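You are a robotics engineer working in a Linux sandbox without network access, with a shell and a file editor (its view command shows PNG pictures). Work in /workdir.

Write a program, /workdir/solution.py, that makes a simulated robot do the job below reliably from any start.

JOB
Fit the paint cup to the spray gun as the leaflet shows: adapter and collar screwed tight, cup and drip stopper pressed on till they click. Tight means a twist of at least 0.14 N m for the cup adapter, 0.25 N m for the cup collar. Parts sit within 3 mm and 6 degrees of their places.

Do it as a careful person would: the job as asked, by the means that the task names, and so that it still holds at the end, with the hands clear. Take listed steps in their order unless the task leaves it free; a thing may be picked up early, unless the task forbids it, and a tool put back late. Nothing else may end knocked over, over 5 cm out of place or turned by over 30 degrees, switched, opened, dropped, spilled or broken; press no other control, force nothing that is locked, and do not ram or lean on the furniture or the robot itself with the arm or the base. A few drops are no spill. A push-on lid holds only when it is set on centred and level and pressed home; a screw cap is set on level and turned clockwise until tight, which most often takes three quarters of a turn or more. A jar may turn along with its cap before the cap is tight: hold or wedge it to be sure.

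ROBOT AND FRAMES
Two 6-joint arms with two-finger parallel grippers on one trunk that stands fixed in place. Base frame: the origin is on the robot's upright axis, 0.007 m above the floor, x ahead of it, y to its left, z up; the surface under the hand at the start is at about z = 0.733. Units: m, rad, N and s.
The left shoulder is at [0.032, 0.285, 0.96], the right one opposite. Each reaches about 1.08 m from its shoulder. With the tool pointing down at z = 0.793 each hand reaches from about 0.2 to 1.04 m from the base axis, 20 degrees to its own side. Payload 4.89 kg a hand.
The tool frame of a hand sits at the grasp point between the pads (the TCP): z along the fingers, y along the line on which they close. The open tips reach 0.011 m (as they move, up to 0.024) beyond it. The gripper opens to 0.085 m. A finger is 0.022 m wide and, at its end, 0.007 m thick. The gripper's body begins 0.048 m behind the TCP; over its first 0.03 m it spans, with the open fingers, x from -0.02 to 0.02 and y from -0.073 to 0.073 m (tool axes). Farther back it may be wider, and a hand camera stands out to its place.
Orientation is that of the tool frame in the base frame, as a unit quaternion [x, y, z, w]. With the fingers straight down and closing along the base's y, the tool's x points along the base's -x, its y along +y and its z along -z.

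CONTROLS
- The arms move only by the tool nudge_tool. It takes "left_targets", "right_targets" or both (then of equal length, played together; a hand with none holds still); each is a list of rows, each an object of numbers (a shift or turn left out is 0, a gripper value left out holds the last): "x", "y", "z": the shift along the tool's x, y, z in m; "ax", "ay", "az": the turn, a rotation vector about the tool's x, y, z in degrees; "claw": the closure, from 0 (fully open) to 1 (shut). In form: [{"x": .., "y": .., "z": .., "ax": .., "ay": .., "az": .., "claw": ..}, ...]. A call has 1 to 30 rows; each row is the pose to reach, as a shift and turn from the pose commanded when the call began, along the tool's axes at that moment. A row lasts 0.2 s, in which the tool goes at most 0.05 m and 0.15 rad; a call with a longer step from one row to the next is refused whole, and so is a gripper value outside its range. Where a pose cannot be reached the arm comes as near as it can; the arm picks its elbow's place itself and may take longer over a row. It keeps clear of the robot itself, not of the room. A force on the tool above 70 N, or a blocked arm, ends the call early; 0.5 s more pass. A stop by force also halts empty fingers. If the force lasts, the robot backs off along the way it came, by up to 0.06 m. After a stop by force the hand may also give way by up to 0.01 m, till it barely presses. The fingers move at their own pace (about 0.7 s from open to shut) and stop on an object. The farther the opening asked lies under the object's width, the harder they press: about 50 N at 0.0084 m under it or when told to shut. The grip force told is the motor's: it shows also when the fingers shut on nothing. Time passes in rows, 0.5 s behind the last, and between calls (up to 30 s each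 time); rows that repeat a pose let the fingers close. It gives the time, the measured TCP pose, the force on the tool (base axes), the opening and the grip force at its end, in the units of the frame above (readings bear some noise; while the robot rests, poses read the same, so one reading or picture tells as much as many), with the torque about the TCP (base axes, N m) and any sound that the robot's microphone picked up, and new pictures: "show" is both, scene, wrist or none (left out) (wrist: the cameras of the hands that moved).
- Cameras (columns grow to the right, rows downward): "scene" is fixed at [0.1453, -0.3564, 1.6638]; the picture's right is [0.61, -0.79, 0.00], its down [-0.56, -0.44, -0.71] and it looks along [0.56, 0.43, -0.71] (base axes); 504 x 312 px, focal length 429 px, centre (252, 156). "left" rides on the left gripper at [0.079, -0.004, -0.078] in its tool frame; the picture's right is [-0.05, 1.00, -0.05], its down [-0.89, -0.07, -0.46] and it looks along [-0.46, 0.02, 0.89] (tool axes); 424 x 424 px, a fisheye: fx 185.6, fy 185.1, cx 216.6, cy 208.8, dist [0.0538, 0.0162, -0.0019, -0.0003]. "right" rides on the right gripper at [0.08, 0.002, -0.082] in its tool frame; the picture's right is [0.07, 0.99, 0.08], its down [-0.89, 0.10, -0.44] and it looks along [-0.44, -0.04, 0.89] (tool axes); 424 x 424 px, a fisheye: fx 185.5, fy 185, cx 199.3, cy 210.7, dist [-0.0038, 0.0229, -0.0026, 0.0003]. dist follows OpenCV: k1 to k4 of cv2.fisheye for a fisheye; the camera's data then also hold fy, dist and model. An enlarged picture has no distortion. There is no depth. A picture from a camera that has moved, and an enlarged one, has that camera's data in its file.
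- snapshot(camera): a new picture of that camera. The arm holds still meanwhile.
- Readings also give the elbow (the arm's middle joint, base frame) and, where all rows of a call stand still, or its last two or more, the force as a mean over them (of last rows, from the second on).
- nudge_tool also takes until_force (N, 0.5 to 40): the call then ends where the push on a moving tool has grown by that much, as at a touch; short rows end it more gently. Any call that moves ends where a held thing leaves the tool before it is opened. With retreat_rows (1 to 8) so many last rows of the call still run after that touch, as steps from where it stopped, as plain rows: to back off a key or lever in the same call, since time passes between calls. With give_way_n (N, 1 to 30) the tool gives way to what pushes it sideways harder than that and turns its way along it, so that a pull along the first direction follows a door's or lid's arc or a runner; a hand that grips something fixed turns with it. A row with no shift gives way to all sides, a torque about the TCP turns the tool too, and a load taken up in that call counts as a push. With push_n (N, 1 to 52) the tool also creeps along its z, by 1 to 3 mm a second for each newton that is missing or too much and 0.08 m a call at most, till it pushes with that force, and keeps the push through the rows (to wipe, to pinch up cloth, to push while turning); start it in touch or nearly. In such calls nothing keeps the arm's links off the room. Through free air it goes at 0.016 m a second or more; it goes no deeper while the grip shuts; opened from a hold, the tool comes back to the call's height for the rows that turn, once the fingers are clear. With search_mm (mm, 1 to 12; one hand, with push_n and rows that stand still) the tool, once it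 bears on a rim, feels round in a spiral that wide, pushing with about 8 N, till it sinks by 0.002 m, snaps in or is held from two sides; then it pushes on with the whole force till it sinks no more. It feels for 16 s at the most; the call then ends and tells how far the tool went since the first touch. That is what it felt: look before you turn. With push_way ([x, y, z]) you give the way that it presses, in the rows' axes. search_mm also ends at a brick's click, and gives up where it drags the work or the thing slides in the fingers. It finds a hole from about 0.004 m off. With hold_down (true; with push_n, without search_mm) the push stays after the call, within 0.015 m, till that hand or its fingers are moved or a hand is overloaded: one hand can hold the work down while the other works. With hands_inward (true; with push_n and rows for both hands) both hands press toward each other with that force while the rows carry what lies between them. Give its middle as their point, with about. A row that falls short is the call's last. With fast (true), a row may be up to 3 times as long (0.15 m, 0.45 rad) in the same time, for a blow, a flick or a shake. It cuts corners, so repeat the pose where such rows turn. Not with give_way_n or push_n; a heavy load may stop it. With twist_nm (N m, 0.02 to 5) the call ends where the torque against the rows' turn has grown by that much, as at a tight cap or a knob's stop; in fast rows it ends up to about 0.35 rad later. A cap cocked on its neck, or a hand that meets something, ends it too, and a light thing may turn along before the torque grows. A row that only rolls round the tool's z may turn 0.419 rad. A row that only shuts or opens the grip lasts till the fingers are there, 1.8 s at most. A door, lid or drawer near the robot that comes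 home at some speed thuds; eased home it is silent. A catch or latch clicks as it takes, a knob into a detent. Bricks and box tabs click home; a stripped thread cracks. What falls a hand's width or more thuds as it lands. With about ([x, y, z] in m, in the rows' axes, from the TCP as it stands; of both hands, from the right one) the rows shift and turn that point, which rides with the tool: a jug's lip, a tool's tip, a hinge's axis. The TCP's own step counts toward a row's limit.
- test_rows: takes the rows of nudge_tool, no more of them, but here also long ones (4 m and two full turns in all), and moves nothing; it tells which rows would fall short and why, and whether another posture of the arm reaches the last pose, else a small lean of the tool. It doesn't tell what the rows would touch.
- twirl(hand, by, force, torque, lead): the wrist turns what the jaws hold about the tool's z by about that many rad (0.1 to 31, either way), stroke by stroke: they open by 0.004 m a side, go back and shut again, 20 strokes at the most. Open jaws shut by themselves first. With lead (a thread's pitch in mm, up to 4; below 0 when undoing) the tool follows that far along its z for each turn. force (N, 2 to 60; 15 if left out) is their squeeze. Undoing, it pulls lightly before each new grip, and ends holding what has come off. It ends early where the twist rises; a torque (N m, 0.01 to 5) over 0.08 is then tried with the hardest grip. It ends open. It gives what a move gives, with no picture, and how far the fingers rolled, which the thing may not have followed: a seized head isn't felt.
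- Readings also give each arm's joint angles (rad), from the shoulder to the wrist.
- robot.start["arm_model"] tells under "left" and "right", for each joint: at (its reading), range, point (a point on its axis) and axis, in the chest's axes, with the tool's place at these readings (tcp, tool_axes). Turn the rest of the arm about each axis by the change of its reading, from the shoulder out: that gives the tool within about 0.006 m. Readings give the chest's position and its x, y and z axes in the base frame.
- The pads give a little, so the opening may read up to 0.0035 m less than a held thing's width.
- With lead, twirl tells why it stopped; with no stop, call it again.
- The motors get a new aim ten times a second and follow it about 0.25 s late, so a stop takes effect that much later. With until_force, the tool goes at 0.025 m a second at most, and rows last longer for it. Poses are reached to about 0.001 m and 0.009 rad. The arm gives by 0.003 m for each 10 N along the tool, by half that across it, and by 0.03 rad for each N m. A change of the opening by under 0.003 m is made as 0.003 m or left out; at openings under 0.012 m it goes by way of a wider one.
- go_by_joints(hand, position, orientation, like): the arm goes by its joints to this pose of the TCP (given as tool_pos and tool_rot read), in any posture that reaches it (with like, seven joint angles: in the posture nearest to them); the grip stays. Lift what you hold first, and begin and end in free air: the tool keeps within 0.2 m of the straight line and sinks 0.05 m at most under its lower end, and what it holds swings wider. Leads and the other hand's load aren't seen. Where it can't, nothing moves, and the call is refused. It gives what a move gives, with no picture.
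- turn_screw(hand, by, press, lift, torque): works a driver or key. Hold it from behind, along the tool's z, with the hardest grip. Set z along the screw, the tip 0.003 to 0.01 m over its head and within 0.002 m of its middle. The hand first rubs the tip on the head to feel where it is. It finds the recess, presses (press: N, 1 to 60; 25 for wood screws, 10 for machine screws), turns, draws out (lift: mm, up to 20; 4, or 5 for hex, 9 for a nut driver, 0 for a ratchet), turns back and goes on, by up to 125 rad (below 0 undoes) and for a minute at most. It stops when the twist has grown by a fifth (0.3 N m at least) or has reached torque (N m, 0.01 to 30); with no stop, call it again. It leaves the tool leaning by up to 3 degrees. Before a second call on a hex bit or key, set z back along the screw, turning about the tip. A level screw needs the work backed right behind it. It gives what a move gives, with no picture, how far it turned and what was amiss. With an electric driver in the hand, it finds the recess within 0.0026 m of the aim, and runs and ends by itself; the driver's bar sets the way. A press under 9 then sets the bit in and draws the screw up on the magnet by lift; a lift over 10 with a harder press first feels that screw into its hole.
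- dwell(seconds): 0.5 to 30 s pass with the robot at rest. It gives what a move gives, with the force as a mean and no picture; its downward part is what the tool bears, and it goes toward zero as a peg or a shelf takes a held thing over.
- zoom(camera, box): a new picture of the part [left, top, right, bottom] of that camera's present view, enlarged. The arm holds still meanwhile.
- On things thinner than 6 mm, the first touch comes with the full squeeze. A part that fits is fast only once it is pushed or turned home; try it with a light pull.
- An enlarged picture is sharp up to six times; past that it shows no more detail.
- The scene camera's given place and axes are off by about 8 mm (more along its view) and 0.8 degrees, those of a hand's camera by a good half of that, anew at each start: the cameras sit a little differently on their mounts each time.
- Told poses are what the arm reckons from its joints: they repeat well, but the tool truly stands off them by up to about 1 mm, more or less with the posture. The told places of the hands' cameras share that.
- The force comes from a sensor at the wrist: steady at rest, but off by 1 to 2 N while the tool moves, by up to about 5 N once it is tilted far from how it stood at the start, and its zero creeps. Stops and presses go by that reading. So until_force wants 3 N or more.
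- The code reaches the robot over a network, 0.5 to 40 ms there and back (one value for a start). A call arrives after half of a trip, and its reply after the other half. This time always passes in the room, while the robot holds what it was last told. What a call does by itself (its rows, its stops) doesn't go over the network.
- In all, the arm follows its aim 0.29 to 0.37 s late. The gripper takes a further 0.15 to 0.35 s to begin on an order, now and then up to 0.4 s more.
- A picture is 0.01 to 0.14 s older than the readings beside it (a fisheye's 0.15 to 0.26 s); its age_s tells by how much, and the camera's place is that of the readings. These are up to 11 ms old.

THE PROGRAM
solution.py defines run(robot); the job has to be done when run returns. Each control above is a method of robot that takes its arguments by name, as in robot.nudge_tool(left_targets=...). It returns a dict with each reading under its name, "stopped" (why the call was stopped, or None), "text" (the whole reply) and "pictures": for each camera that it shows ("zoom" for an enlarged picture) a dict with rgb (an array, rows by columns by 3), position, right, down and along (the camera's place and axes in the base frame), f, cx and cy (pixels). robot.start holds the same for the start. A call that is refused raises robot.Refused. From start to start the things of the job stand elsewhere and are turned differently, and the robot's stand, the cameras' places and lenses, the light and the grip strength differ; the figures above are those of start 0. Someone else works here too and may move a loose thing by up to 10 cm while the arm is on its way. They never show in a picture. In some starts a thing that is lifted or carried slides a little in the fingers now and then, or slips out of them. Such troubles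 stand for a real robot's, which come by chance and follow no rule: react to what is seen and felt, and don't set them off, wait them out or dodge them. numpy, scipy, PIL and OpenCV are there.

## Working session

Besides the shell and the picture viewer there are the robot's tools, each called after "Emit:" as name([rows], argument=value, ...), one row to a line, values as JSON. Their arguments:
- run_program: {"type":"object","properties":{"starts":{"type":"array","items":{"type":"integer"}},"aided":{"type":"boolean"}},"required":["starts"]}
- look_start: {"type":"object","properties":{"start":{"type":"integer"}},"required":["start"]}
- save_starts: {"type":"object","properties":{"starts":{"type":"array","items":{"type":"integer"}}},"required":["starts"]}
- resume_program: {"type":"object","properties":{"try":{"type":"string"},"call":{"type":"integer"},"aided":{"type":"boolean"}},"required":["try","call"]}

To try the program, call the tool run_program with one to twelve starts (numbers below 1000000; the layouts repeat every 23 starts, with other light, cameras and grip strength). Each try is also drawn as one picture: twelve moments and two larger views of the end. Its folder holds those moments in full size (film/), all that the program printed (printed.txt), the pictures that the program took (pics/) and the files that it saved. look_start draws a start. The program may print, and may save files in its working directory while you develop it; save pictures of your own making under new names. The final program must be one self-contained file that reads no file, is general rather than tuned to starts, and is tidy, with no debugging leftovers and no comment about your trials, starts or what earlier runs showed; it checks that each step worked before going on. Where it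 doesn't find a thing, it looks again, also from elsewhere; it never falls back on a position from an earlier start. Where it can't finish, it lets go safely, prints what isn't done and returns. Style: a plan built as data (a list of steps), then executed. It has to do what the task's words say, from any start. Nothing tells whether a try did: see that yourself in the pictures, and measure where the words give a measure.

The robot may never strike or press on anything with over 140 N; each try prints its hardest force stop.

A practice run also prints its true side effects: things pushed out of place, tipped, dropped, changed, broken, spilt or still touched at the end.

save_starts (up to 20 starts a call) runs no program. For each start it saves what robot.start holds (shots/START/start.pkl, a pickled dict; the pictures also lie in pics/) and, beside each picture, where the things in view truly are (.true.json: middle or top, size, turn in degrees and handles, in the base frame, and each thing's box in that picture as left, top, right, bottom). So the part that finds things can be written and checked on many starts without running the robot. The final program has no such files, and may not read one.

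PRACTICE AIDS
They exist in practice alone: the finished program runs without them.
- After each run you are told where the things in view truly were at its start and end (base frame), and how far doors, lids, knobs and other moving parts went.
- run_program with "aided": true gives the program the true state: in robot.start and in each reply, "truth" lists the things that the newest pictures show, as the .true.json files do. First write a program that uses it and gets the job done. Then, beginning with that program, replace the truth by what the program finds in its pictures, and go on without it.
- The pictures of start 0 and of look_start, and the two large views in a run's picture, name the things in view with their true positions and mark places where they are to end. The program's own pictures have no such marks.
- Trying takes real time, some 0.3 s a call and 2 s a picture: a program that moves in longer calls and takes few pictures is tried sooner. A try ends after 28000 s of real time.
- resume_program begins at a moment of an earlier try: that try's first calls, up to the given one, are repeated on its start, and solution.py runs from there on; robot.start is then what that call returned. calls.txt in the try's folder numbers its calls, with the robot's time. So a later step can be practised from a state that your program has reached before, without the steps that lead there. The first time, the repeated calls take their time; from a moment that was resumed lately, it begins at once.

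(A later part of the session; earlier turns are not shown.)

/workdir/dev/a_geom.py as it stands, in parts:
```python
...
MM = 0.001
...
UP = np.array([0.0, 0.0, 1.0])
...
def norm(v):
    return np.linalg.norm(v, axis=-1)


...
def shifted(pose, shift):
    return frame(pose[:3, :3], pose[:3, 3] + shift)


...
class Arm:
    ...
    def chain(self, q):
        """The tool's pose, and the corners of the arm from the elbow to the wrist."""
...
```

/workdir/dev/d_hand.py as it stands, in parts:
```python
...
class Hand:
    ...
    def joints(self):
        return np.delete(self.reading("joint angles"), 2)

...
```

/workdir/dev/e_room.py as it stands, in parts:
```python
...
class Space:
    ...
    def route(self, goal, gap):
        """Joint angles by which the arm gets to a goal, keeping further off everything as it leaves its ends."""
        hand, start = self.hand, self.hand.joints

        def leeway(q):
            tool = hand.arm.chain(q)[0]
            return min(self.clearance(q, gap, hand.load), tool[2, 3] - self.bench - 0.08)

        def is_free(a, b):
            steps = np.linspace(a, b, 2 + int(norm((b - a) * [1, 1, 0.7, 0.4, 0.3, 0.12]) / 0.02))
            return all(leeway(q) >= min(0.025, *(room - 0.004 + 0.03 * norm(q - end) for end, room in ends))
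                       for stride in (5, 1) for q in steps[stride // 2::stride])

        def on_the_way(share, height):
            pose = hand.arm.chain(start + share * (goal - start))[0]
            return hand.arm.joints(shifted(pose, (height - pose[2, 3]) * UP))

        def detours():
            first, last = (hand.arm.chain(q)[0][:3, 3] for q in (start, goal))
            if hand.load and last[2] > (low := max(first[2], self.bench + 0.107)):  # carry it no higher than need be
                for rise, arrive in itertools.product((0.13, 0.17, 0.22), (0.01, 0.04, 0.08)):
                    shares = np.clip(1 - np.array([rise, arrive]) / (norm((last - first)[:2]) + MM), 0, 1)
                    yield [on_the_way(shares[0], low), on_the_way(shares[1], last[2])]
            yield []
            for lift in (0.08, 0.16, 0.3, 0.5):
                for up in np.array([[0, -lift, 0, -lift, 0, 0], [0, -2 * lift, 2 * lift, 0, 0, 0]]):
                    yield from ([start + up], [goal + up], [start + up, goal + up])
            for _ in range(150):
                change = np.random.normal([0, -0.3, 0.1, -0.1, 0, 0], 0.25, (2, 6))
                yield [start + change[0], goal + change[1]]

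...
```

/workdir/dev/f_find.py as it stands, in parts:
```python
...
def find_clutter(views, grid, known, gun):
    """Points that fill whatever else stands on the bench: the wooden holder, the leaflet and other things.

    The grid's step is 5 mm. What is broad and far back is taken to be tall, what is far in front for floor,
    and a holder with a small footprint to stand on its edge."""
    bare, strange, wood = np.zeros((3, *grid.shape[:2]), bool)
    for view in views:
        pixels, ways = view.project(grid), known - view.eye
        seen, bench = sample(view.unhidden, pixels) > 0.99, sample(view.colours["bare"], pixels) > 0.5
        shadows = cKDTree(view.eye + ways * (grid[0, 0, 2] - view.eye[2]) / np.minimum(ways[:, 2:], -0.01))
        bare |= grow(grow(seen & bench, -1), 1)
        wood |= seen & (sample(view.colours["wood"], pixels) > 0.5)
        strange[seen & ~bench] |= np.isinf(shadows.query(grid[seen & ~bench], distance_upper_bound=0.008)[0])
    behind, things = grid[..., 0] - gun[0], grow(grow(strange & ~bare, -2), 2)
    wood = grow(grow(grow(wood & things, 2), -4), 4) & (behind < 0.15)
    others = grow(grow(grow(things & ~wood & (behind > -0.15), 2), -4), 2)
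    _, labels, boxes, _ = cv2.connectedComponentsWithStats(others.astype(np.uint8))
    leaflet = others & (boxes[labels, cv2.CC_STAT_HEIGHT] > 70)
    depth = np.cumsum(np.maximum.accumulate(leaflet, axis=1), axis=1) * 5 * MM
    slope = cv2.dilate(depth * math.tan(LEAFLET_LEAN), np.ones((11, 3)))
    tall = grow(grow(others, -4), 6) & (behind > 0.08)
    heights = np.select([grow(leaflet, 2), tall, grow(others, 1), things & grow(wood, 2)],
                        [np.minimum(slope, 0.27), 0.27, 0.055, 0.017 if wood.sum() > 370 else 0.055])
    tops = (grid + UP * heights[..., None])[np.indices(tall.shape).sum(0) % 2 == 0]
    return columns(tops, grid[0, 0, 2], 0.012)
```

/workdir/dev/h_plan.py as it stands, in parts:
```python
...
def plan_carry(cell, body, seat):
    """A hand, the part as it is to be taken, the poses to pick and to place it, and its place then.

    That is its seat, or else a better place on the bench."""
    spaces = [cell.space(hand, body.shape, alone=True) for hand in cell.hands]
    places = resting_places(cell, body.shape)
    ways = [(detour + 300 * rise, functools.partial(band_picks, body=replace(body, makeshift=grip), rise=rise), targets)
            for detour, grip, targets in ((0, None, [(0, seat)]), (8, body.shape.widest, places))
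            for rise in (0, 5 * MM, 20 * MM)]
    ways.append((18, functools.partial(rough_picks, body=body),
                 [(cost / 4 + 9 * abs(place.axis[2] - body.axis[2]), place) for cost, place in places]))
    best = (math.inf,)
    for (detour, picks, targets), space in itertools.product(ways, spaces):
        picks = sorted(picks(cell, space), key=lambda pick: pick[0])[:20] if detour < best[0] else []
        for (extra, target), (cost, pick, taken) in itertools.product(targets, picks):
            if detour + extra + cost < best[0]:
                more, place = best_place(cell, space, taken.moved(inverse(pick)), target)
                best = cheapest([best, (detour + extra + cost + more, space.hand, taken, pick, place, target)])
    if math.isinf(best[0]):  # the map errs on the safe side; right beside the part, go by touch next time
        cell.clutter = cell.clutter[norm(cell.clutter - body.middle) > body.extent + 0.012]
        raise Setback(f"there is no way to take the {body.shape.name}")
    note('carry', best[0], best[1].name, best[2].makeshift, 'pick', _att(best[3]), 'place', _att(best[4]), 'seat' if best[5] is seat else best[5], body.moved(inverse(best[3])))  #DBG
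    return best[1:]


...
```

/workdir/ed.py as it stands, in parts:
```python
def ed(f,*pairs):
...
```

```bash
cd /workdir && sed -i 's/wood.sum() > 370/wood.sum() > 490/' dev/f_find.py && cat runs/032_start{0,1,3,4}/log.txt | grep route | sed 's/.*route//; s/\. */ /g' | head -48
```

```text
 [[60 26 9 ], [74 19 11 ], [84 9 21 ], [85 4 21 ]]
 [[ 80 -16 8 ], [ 80 -16 13 ], [84 3 26 ], [85 4 20 ]]
 [[ 73 -17 8 ], [ 63 -18 17 ], [75 0 33 ], [84 3 23 ]]
 [[ 79 -16 9 ], [ 73 -17 13 ], [80 2 28 ], [84 3 23 ]]
 [[74 12 9 ], [68 13 13 ], [81 5 33 ], [85 4 28 ]]
 [[63 6 9 ], [62 7 13 ], [83 4 35 ], [85 4 30 ]]
 [[ 88 -34 7 ], [ 91 -13 11 ], [87 -0 28 ], [85 4 28 ]]
 [[ 91 -20 7 ], [ 91 -12 11 ], [87 0 28 ], [85 4 28 ]]
 [[72 -3 8 ], [73 -3 11 ], [83 2 30 ], [83 3 30 ]]
 [[100 -1 8 ], [88 -4 29 ], [45 -5 22 ], [65 -0 9 ]]
 [[65 1 8 ], [55 -4 16 ], [75 0 40 ], [84 2 30 ]]
 [[ 97 -29 9 ], [ 95 -28 11 ], [ 83 -24 21 ], [ 82 -23 21 ]]
 [[ 66 -36 7 ], [ 70 -34 11 ], [ 77 -29 20 ], [ 82 -23 20 ]]
 [[ 88 -31 9 ], [ 86 -31 20 ], [ 81 -23 31 ], [ 81 -23 23 ]]
 [[ 94 -54 9 ], [ 81 -24 28 ], [ 81 -24 23 ]]
 [[ 80 -39 9 ], [ 80 -39 11 ], [ 83 -31 29 ], [ 82 -23 29 ]]
 [[106 -51 8 ], [ 98 -50 46 ], [ 54 -15 42 ], [66 -9 9 ]]
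 [[ 66 -10 9 ], [ 74 -14 11 ], [ 78 -17 29 ], [ 82 -23 29 ]]
 [[90 6 9 ], [ 80 -23 35 ], [ 82 -23 30 ]]
 [[93 3 8 ], [92 3 15 ], [65 -9 15 ], [ 66 -10 9 ]]
 [[ 64 -11 8 ], [ 73 -15 11 ], [ 77 -18 29 ], [ 80 -24 29 ]]
 [[ 60 -43 7 ], [ 73 -37 11 ], [ 79 -30 28 ], [ 82 -23 28 ]]
 [[ 63 -42 7 ], [ 68 -40 11 ], [ 79 -30 28 ], [ 82 -23 28 ]]
 [[ 72 -17 8 ], [ 72 -17 11 ], [ 78 -18 31 ], [ 80 -23 31 ]]
 [[76 -1 9 ], [81 -7 11 ], [ 84 -11 21 ], [ 87 -18 21 ]]
 [[98 7 8 ], [93 -6 11 ], [ 87 -17 20 ], [ 87 -17 20 ]]
 [[ 71 -16 9 ], [ 60 -17 16 ], [ 76 -20 32 ], [ 86 -18 23 ]]
 [[95 -8 9 ], [94 -7 22 ], [ 83 -16 41 ], [ 87 -18 29 ]]
 [[ 98 -14 8 ], [ 94 -14 31 ], [66 -8 25 ], [69 -7 8 ]]
 [[69 -7 9 ], [74 -9 11 ], [ 83 -13 28 ], [ 87 -18 28 ]]
 [[ 72 -34 8 ], [ 72 -34 11 ], [ 85 -25 30 ], [ 87 -18 30 ]]
 [[ 89 -37 7 ], [ 90 -31 11 ], [ 88 -22 28 ], [ 87 -18 28 ]]
 [[101 -18 8 ], [ 96 -18 31 ], [65 -9 25 ], [68 -7 9 ]]
 [[69 -7 7 ], [69 -7 16 ], [68 -6 21 ], [70 -7 9 ]]
 [[70 -8 9 ], [61 -4 18 ], [ 80 -15 39 ], [ 86 -18 27 ]]
 [[78 4 8 ], [85 -3 11 ], [ 90 -12 31 ], [ 86 -17 31 ]]
 [[ 89 -17 9 ], [ 89 -17 11 ], [ 81 -24 21 ], [ 80 -24 21 ]]
 [[74 -1 7 ], [ 78 -12 11 ], [ 80 -20 20 ], [ 80 -24 20 ]]
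 [[ 92 -11 9 ], [ 93 -12 11 ], [ 87 -23 23 ], [ 80 -25 23 ]]
 [[ 71 -40 9 ], [ 72 -39 11 ], [ 78 -32 28 ], [ 80 -24 28 ]]
 [[ 67 -71 7 ], [ 66 -71 22 ], [ 58 -14 30 ], [ 64 -12 9 ]]
 [[ 67 -11 9 ], [ 66 -11 13 ], [ 78 -24 33 ], [ 80 -24 28 ]]
 [[ 62 -27 8 ], [ 75 -25 33 ], [ 80 -24 29 ]]
 [[ 63 -27 8 ], [ 56 -27 11 ], [ 75 -25 33 ], [ 80 -24 29 ]]
 [[ 68 -52 7 ], [ 77 -42 11 ], [ 80 -29 28 ], [ 80 -24 28 ]]
 [[ 78 -40 8 ], [ 80 -39 11 ], [ 84 -30 30 ], [ 78 -25 30 ]]
 [[ 94 -21 8 ], [ 90 -21 31 ], [ 59 -13 23 ], [ 63 -13 9 ]]
 [[ 62 -13 8 ], [54 -7 17 ], [ 73 -19 41 ], [ 79 -23 30 ]]
```

```bash
cd /workdir && python - <<'E'
from ed import ed
ed('h_plan.py','''    if math.isinf(best[0]):  # the map errs on the safe side; right beside the part, go by touch next time
        cell.clutter = cell.clutter[norm(cell.clutter - body.middle) > body.extent + 0.012]
''','''    if math.isinf(best[0]):
''')
ed('e_room.py',('        def on_the_way(share','            for lift in (0.08, 0.16'),'''        def short_of_goal(distance, height):
            pose = hand.arm.chain(goal + min(distance / (norm((last - first)[:2]) + MM), 1) * (start - goal))[0]
            return hand.arm.joints(shifted(pose, (height - pose[2, 3]) * UP))

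        def detours():
            if hand.load:  # it is carried no higher than need be
                heights = np.maximum([first[2], last[2]], self.bench + 0.107)
                for lift, *distances in itertools.product((0, 0.025, 0.05), (0.15, 0.22, 1), (0, 0.04, 0.08, 0.13)):
                    yield list(map(short_of_goal, distances, heights + lift))
            yield []
'''
,'''        hand, start = self.hand, self.hand.joints
''','''        hand, start = self.hand, self.hand.joints
        first, last = (hand.arm.chain(q)[0][:3, 3] for q in (start, goal))
''')
E
./build.sh dev; rm -rf runs/024_* runs/027_*/pics
```

```text
1968 solution.py
```

Emit:
run_program(starts=[25,28,30,31,33,34,36,37,39,40,41,42], aided=true)

```text
start 25: the program ran to its end; ended at 750 s after 438 calls; force stops 0; side effects: none; picture: runs/033_start25/film.png
truly, at the start (base frame, m): inlet strainer middle [0.903, 0.348, 0.747], turned -24.0 degrees; cup sieve middle [0.691, 0.325, 0.743], turned -100.0 degrees; cup lid middle [0.715, 0.047, 0.746], turned -56.0 degrees; cup adapter middle [0.915, 0.261, 0.745], turned -22.0 degrees; paint cup middle [0.712, 0.159, 0.755], turned -178.0 degrees; cup collar middle [0.832, 0.062, 0.744], turned -64.0 degrees; drip stopper middle [0.757, -0.009, 0.739], turned -89.0 degrees
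truly, at the end (base frame, m): cup sieve middle [0.903, 0.156, 0.936], turned -116.0 degrees; cup lid middle [0.903, 0.156, 0.955], turned -43.0 degrees; cup adapter middle [0.903, 0.156, 0.862], turned 104.0 degrees; paint cup middle [0.903, 0.156, 0.902], turned -152.0 degrees; cup collar middle [0.903, 0.156, 0.941], turned -41.0 degrees; drip stopper middle [0.903, 0.156, 0.973], turned -142.0 degrees
Done: the cup is fitted.

start 28: the program ran to its end; ended at 971 s after 477 calls; force stops 0; side effects: none; picture: runs/033_start28/film.png
truly, at the start (base frame, m): inlet strainer middle [0.728, 0.149, 0.763], turned -161.0 degrees; cup sieve middle [0.84, -0.264, 0.76], turned -161.0 degrees; cup lid middle [0.704, -0.395, 0.763], turned 19.0 degrees; cup adapter middle [0.931, 0.062, 0.761], turned 107.0 degrees; paint cup middle [0.768, 0.031, 0.772], turned 138.0 degrees; cup collar middle [0.669, -0.038, 0.76], turned 37.0 degrees; drip stopper middle [0.744, -0.202, 0.756], turned -110.0 degrees
truly, at the end (base frame, m): cup sieve middle [0.871, -0.11, 0.951], turned 118.0 degrees; cup lid middle [0.871, -0.11, 0.97], turned 25.0 degrees; cup adapter middle [0.871, -0.11, 0.877], turned -24.0 degrees; paint cup middle [0.871, -0.11, 0.917], turned -168.0 degrees; cup collar middle [0.871, -0.11, 0.956], turned -51.0 degrees; drip stopper middle [0.871, -0.11, 0.987], turned -164.0 degrees
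Setback: the cup adapter is no longer where it was
Setback: the right hand did not get there: stopped in row 7 (right hand): the held thing left the tool
Setback: the cup sieve is no longer where it was
Done: the cup is fitted.

start 30: the program ran to its end; ended at 818 s after 426 calls; force stops 0; side effects: none; picture: runs/033_start30/film.png
truly, at the start (base frame, m): inlet strainer middle [0.779, 0.055, 0.762], turned -147.0 degrees; cup sieve middle [0.739, -0.036, 0.757], turned -33.0 degrees; cup lid middle [0.901, -0.253, 0.761], turned 176.0 degrees; cup adapter middle [0.649, -0.077, 0.759], turned -45.0 degrees; paint cup middle [0.77, 0.245, 0.771], turned 86.0 degrees; cup collar middle [0.73, -0.138, 0.758], turned 22.0 degrees; drip stopper middle [0.986, -0.027, 0.753], turned -170.0 degrees; cup holder middle [0.885, 0.184, 0.754], turned -100.0 degrees
truly, at the end (base frame, m): inlet strainer middle [0.854, -0.042, 0.892], turned -102.0 degrees; cup sieve middle [0.853, -0.042, 0.971], turned -49.0 degrees; cup lid middle [0.853, -0.042, 0.992], turned 159.0 degrees; cup adapter middle [0.854, -0.042, 0.889], turned 74.0 degrees; paint cup middle [0.854, -0.042, 0.933], turned 136.0 degrees; cup collar middle [0.854, -0.042, 0.976], turned -95.0 degrees; drip stopper middle [0.853, -0.042, 1.011], turned -132.0 degrees
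Done: the cup is fitted.

start 31: the program ran to its end; ended at 791 s after 410 calls; force stops 0; side effects: none; picture: runs/033_start31/film.png
truly, at the start (base frame, m): inlet strainer middle [0.784, 0.031, 0.754], turned -61.0 degrees; cup sieve middle [0.662, -0.071, 0.75], turned 87.0 degrees; cup lid middle [0.705, -0.201, 0.753], turned 53.0 degrees; cup adapter middle [0.936, -0.026, 0.752], turned 47.0 degrees; paint cup middle [0.769, 0.285, 0.763], turned -177.0 degrees; cup collar middle [0.963, -0.334, 0.751], turned 100.0 degrees; drip stopper middle [0.683, 0.123, 0.746], turned 87.0 degrees
truly, at the end (base frame, m): cup sieve middle [0.854, -0.09, 0.951], turned 115.0 degrees; cup lid middle [0.854, -0.09, 0.971], turned 64.0 degrees; cup adapter middle [0.854, -0.09, 0.874], turned -174.0 degrees; paint cup middle [0.854, -0.09, 0.915], turned -164.0 degrees; cup collar middle [0.854, -0.09, 0.956], turned 123.0 degrees; drip stopper middle [0.854, -0.09, 0.989], turned 164.0 degrees
Done: the cup is fitted.

start 33: the program ran to its end; ended at 868 s after 460 calls; force stops 0; side effects: none; picture: runs/033_start33/film.png
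truly, at the start (base frame, m): inlet strainer middle [0.869, -0.218, 0.754], turned -116.0 degrees; cup sieve middle [0.687, -0.456, 0.75], turned 47.0 degrees; cup lid middle [0.773, -0.351, 0.754], turned 7.0 degrees; cup adapter middle [0.967, -0.216, 0.752], turned 151.0 degrees; paint cup middle [0.817, -0.148, 0.764], turned -109.0 degrees; cup collar middle [0.79, -0.456, 0.751], turned 58.0 degrees; drip stopper middle [0.826, 0.0, 0.746], turned 3.0 degrees
truly, at the end (base frame, m): cup sieve middle [0.895, -0.313, 0.961], turned 52.0 degrees; cup lid middle [0.895, -0.313, 0.982], turned 16.0 degrees; cup adapter middle [0.895, -0.313, 0.88], turned -108.0 degrees; paint cup middle [0.895, -0.313, 0.923], turned 171.0 degrees; cup collar middle [0.895, -0.313, 0.966], turned -19.0 degrees; drip stopper middle [0.895, -0.313, 1.001], turned 165.0 degrees
Setback: the right hand did not get there: stopped in row 6 (right hand): the held thing left the tool
Setback: the right hand did not get there: stopped in row 6 (right hand): the held thing left the tool
Done: the cup is fitted.

start 34: the program ran to its end; ended at 819 s after 451 calls; force stops 0; side effects: none; picture: runs/033_start34/film.png
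truly, at the start (base frame, m): cup sieve middle [0.627, -0.208, 0.747], turned 74.0 degrees; cup lid middle [0.766, -0.402, 0.75], turned 114.0 degrees; cup adapter middle [0.736, 0.025, 0.749], turned -175.0 degrees; paint cup middle [0.743, 0.34, 0.76], turned -158.0 degrees; cup collar middle [0.883, -0.3, 0.748], turned -167.0 degrees; cup holder middle [0.78, 0.217, 0.743], turned -122.0 degrees
truly, at the end (base frame, m): cup sieve middle [0.835, -0.043, 0.949], turned 88.0 degrees; cup lid middle [0.834, -0.043, 0.969], turned 143.0 degrees; cup adapter middle [0.835, -0.043, 0.871], turned -87.0 degrees; paint cup middle [0.835, -0.043, 0.913], turned 165.0 degrees; cup collar middle [0.835, -0.043, 0.954], turned 1.0 degrees; drip stopper middle [0.834, -0.043, 0.987], turned -166.0 degrees
Done: the cup is fitted.

start 36: the program ran to its end; ended at 817 s after 452 calls; force stops 0; side effects: none; picture: runs/033_start36/film.png
truly, at the start (base frame, m): inlet strainer middle [0.643, -0.007, 0.748], turned -19.0 degrees; cup sieve middle [0.771, -0.292, 0.744], turned -95.0 degrees; cup lid middle [0.814, -0.428, 0.748], turned 174.0 degrees; cup adapter middle [0.632, -0.179, 0.746], turned -40.0 degrees; paint cup middle [0.906, -0.004, 0.756], turned 24.0 degrees; cup collar middle [0.663, -0.364, 0.745], turned -145.0 degrees; drip stopper middle [0.773, -0.068, 0.74], turned 139.0 degrees; cup holder middle [0.813, 0.098, 0.741], turned -89.0 degrees
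truly, at the end (base frame, m): cup sieve middle [0.838, -0.134, 0.929], turned -35.0 degrees; cup lid middle [0.837, -0.135, 0.947], turned -171.0 degrees; cup adapter middle [0.837, -0.135, 0.858], turned 86.0 degrees; paint cup middle [0.837, -0.135, 0.896], turned -179.0 degrees; cup collar middle [0.837, -0.135, 0.933], turned 55.0 degrees; drip stopper middle [0.837, -0.135, 0.963], turned 128.0 degrees
Done: the cup is fitted.

start 37: the program ran to its end; ended at 771 s after 416 calls; force stops 0; side effects: none; picture: runs/033_start37/film.png
truly, at the start (base frame, m): inlet strainer middle [0.721, 0.218, 0.763], turned -166.0 degrees; cup sieve middle [0.664, 0.147, 0.759], turned -179.0 degrees; cup lid middle [0.88, 0.105, 0.762], turned 14.0 degrees; cup adapter middle [0.71, 0.639, 0.761], turned 61.0 degrees; paint cup middle [0.607, 0.515, 0.772], turned -1.0 degrees; cup collar middle [0.657, 0.348, 0.76], turned 85.0 degrees; drip stopper middle [0.771, 0.59, 0.754], turned 150.0 degrees
truly, at the end (base frame, m): inlet strainer middle [0.793, 0.297, 0.889], turned -78.0 degrees; cup sieve middle [0.794, 0.297, 0.965], turned -166.0 degrees; cup lid middle [0.794, 0.297, 0.986], turned -66.0 degrees; cup adapter middle [0.794, 0.297, 0.886], turned -73.0 degrees; paint cup middle [0.794, 0.297, 0.928], turned -168.0 degrees; cup collar middle [0.794, 0.297, 0.97], turned 27.0 degrees; drip stopper middle [0.794, 0.297, 1.004], turned -179.0 degrees
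Setback: the left hand did not get there: stopped in row 5 (left hand): the held thing left the tool
Done: the cup is fitted.

start 39: the program ran to its end; ended at 819 s after 419 calls; force stops 0; side effects: none; picture: runs/033_start39/film.png
truly, at the start (base frame, m): inlet strainer middle [0.645, 0.204, 0.763], turned 148.0 degrees; cup sieve middle [0.757, 0.075, 0.759], turned 174.0 degrees; cup lid middle [0.847, -0.053, 0.762], turned 62.0 degrees; cup adapter middle [0.728, 0.287, 0.761], turned -83.0 degrees; paint cup middle [0.647, 0.401, 0.772], turned 15.0 degrees; cup collar middle [0.711, -0.179, 0.76], turned 41.0 degrees; drip stopper middle [0.691, 0.176, 0.755], turned 2.0 degrees; cup holder middle [0.816, 0.339, 0.755], turned -63.0 degrees
truly, at the end (base frame, m): inlet strainer middle [0.858, 0.089, 0.885], turned -89.0 degrees; cup sieve middle [0.858, 0.09, 0.958], turned 172.0 degrees; cup lid middle [0.858, 0.09, 0.978], turned 0.0 degrees; cup adapter middle [0.857, 0.09, 0.882], turned -129.0 degrees; paint cup middle [0.857, 0.09, 0.923], turned -154.0 degrees; cup collar middle [0.857, 0.09, 0.963], turned -56.0 degrees; drip stopper middle [0.858, 0.09, 0.996], turned -150.0 degrees
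Setback: the left hand did not get there: stopped in row 5 (left hand): the held thing left the tool
Done: the cup is fitted.

start 40: the program ran to its end; ended at 885 s after 456 calls; force stops 0; side effects: none; picture: runs/033_start40/film.png
truly, at the start (base frame, m): inlet strainer middle [0.685, 0.047, 0.755], turned 7.0 degrees; cup sieve middle [0.976, 0.071, 0.751], turned 11.0 degrees; cup lid middle [0.834, 0.186, 0.755], turned 132.0 degrees; cup adapter middle [0.74, 0.384, 0.753], turned -100.0 degrees; paint cup middle [0.748, -0.163, 0.764], turned -72.0 degrees; cup collar middle [0.913, -0.338, 0.752], turned -41.0 degrees; drip stopper middle [0.7, 0.175, 0.747], turned -34.0 degrees; cup holder middle [0.693, 0.287, 0.748], turned -64.0 degrees
truly, at the end (base frame, m): cup lid middle [0.877, 0.08, 0.971], turned 179.0 degrees; cup adapter middle [0.877, 0.079, 0.874], turned 83.0 degrees; paint cup middle [0.877, 0.079, 0.915], turned -155.0 degrees; cup collar middle [0.877, 0.079, 0.956], turned 167.0 degrees; drip stopper middle [0.877, 0.08, 0.989], turned -135.0 degrees
Setback: the cup sieve is no longer where it was
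Done: the cup is fitted.

start 41: the program ran to its end; ended at 1503 s after 811 calls; force stops 0; side effects: none; picture: runs/033_start41/film.png
truly, at the start (base frame, m): inlet strainer middle [0.865, -0.036, 0.763], turned 29.0 degrees; cup sieve middle [0.737, 0.199, 0.758], turned 61.0 degrees; cup lid middle [0.819, 0.505, 0.762], turned -162.0 degrees; cup adapter middle [0.656, 0.187, 0.761], turned 4.0 degrees; paint cup middle [0.556, 0.42, 0.772], turned 138.0 degrees; cup collar middle [0.712, 0.033, 0.759], turned 96.0 degrees; drip stopper middle [0.624, 0.516, 0.754], turned 176.0 degrees; cup holder middle [0.707, 0.468, 0.755], turned -96.0 degrees
truly, at the end (base frame, m): inlet strainer middle [0.817, 0.234, 0.894], turned 129.0 degrees; cup sieve middle [0.883, 0.576, 0.758], turned 5.0 degrees; cup lid middle [0.821, 0.355, 0.763], turned -10.0 degrees; cup adapter middle [0.817, 0.234, 0.891], turned -81.0 degrees; paint cup middle [0.817, 0.234, 0.935], turned -167.0 degrees; cup collar middle [0.817, 0.234, 0.978], turned -67.0 degrees; drip stopper middle [0.655, 0.119, 0.754], turned -118.0 degrees
Setback: the drip stopper does not go into its seat
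Setback: the drip stopper does not go into its seat
Setback: the drip stopper does not go into its seat
Setback: the drip stopper does not go into its seat
Setback: the drip stopper does not go into its seat
Setback: the drip stopper does not go into its seat
Setback: the drip stopper does not go into its seat
Setback: the drip stopper does not go into its seat
Setback: the drip stopper does not go into its seat
Not done: set the drip stopper into the lid; press the drip stopper in till it clicks

start 42: the program ran to its end; ended at 787 s after 417 calls; force stops 0; side effects: none; picture: runs/033_start42/film.png
truly, at the start (base frame, m): inlet strainer middle [0.666, 0.158, 0.752], turned 100.0 degrees; cup sieve middle [0.637, 0.049, 0.748], turned -126.0 degrees; cup lid middle [0.881, 0.223, 0.752], turned 58.0 degrees; cup adapter middle [0.734, -0.077, 0.75], turned 168.0 degrees; paint cup middle [0.689, -0.168, 0.762], turned -163.0 degrees; cup collar middle [0.775, 0.092, 0.749], turned -58.0 degrees; drip stopper middle [0.939, -0.024, 0.744], turned 46.0 degrees
truly, at the end (base frame, m): cup sieve middle [0.852, 0.115, 0.957], turned -127.0 degrees; cup lid middle [0.852, 0.115, 0.977], turned 145.0 degrees; cup adapter middle [0.851, 0.115, 0.877], turned 174.0 degrees; paint cup middle [0.851, 0.115, 0.92], turned 150.0 degrees; cup collar middle [0.851, 0.115, 0.962], turned -124.0 degrees; drip stopper middle [0.852, 0.115, 0.996], turned -148.0 degrees
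Done: the cup is fitted.
```

```bash
cd /workdir && sed -n '/STEP put the sieve/,/STEP screw the collar/p' runs/033_start41/log.txt | grep -v -e rival -e trimmed | cut -c1-230
```

```text
 416.6 c242 v63 STEP put the sieve into the cup
 422.8 c246 v65 located <sieve [737.7 198.3 745.6] ax [0. 0. 1.] x1.093> (true [-0.7  0.7  0.1] tilt 0/0)
 422.8 c246 v65   seat [ -80.0963  -34.3586 -214.0092] 0.0001146 (true [ -80.8  -33.7 -213.9] tilt 0/0)
 422.8 c246 v65 carry 1.361 left None pick (h 195 lean -15 roll 0) place (h 165 lean -15 roll 0) seat <sieve [11.5 -0.  36.1] ax [-0.259  0.    -0.966] x1.093>
 429.6 c248 v66   there 0.7923 [ 0.2659 -0.015   0.    ] (true [-1.   0.7  0.1] tilt 0/0)
 432.5 c250 v67   there 0.6583 [-0.6669  0.0328  0.    ] (true [-0.3  0.6  0.1] tilt 0/0)
 435.9 c252 v67    route [[74. 20.  9.], [74. 20. 13.], [75. 20. 33.], [82. 23. 30.]]
 439.4 c254 v68   load 0.8675 [ 1.0238 -0.1972 -0.542 ] 0.7219 0.8675 prior (true [0.1 1.1 0.2] tilt 0/0) seen (true [-0.7  1.3  0.8] tilt 0/1)
 443.4 c256 v68   at [-0.0436  0.2088  1.2315] proud 1.231
 443.4 c256 v68   at [-0.0436  0.2088  1.2315] proud 1.231
 446.6 c259 v69    perch 0 0.8046 0.9929 [0.4797 0.0658 0.7973] 0.0541
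 446.6 c259 v69    perch -4 0.2069 0.9242 [ 0.0925 -0.0962 -3.8528] 0.1421
 446.6 c259 v69    perch 4 0.7657 0.9937 [0.3979 0.0869 0.9416] 0.1306
 446.6 c259 v69    perch 8 0.2543 0.8044 [ 0.1818 -0.0636 10.8646] 0.2619
 446.6 c259 v69    perch 12 0.2601 0.7958 [ 0.0651  0.0727 11.3883] 0.2945
 446.6 c259 v69    perch 16 0.05172 0.687 [-0.0383  0.016  17.0317] 0.08349
 446.6 c259 v69   seat [0.4797 0.0658 0.7973] 0.0541 (true [-0.8  1.3  1.1] tilt 0/0)
 446.6 c259 v69 STEP put the lid on
 453.5 c263 v71 located <lid [819.8 504.5 744.9] ax [0. 0. 1.] x1.091> (true [-0.8  0.5  0.9] tilt 0/0)
 453.5 c263 v71   seat [   2.0164  271.7803 -232.0346] 0.0001146 (true [   1.2  272.3 -231.1] tilt 0/0)
 453.5 c263 v71 carry 0.9751 left None pick (h 195 lean 0 roll 0) place (h 180 lean 0 roll 0) seat <lid [ 0.   0.  34.2] ax [ 0.  0. -1.] x1.091>
 457.8 c265 v72   there 0.9607 [-0.259   0.3137 -0.    ] (true [-0.6  0.2  0.9] tilt 0/0)
 460.5 c267 v73   there 0.9677 [-0.45   -0.3296  0.    ] (true [-0.1  0.5  1. ] tilt 0/0)
 463.7 c269 v73    route [[82. 50.  8.], [84. 38. 11.], [84. 31. 32.], [82. 23. 32.]]
 467.3 c271 v74   load 0.8481 [ 0.0465 -0.1304 -0.0545] 0.04156 0.8481 prior (true [-0.5  0.4  0.7] tilt 0/0) seen (true [-0.6  0.6  0.7] tilt 0/0)
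 471.4 c273 v74   at [ 0.0824 -0.4755  0.3565] proud 0.3565
 471.4 c273 v74   at [ 0.0824 -0.4755  0.3565] proud 0.3565
 474.6 c276 v75    perch 0 0.9669 0.9911 [ 0.1272 -0.4367  0.0159] 0.07956
 474.6 c276 v75    perch -4 0.9605 0.9921 [ 0.2332 -0.4386 -0.1739] 0.09069
 474.6 c276 v75    perch 4 0.9665 0.9909 [ 0.0286 -0.4354  0.1953] 0.07627
 474.6 c276 v75    perch 8 0.1086 0.8989 [-0.0161 -0.071   8.6392] 0.04971
 474.6 c276 v75    perch 12 0.1214 0.8584 [-0.0108 -0.0141 12.2562] 0.1441
 474.6 c276 v75    perch 16 0.1034 0.8019 [ 0.0344 -0.082  17.2993] 0.05787
 474.6 c276 v75   seat [ 0.1272 -0.4367  0.0159] 0.07956 (true [-0.8  0.3  0.9] tilt 0/0)
 474.6 c276 v75 STEP set the collar on the cup
 481.6 c280 v77 located <collar [712.1  31.8 745.2] ax [0. 0. 1.] x1.093> (true [-0.1  1.2  0.5] tilt 0/0)
 481.6 c280 v77   seat [-105.7574 -200.8856 -225.2894] 0.0001146 (true [-105.8 -199.7 -224.7] tilt 0/0)
 481.6 c280 v77 carry 0.3185 left None pick (h 165 lean 0 roll 0) place (h 180 lean 0 roll 0) seat <collar [ 0.   0.  20.6] ax [ 0.  0. -1.] x1.093>
 487.2 c282 v78   there 0.8778 [-0.1261  0.1576  0.    ] (true [0.1 1.  0.5] tilt 0/0)
 490.1 c284 v79   there 0.5622 [-0.9219  0.1091 -0.    ] (true [1.  0.9 0.5] tilt 0/0)
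 494.1 c286 v79    route [[71.  3.  7.], [77.  9. 11.], [81. 19. 30.], [82. 23. 30.]]
 497.1 c287 v79   ! heard: thud, thud
 497.1 c288 v80   load 0.72 [ 0.3261 -0.1286 -0.0111] 0.5329 0.72 prior (true [0.  0.6 0.2] tilt 0/0) seen (true [-0.4  0.7  0.2] tilt 0/0)
 501.0 c290 v80   at [-0.5314  0.0956  4.5659] proud 4.566
 502.2 c291 v80   at [-1.2721  0.4364  1.568 ] proud 1.568
 507.2 c292 v80   ! the left tool went since the first touch: [-0.0007, 0.0002, 0.0001]
 507.2 c292 v80   ! stopped in row 2 (left hand): it sank and bears again, or is held from two sides; the commanded pose is now the measured one
 507.2 c292 v80     searched stopped in row 2 (left hand): it sank and bears again, or is held from two sides; the commanded pose is now the measured one [-3.03  0.65  7.43]
 507.2 c293 v80     after [ 2.72 -0.4   0.29]
 507.2 c293 v80   at [-1.6498  0.4955  1.562 ] proud 1.562
 511.4 c296 v81    perch 0 0.8281 0.9877 [-0.281   0.2368  0.7951] 0.7695
 511.4 c296 v81    perch -4 0.8416 0.9883 [-0.1888  0.2388  0.6226] 0.7678
 511.4 c296 v81    perch 4 0.8281 0.9871 [-0.3714  0.2346  0.9599] 0.7712
 511.4 c296 v81    perch 8 0.2511 0.9102 [-0.1392  0.2756  9.9215] 0.5542
 511.4 c296 v81    perch 12 0.274 0.8975 [-0.186   0.2659 11.4294] 0.3879
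 511.4 c296 v81    perch 16 0.1855 0.8457 [-0.1046  0.2921 17.261 ] 0.1705
 511.4 c296 v81   seat [-0.1888  0.2388  0.6226] 0.7678 (true [-0.8  1.3  2.3] tilt 0/0)
 511.4 c296 v81 STEP screw the collar tight
```

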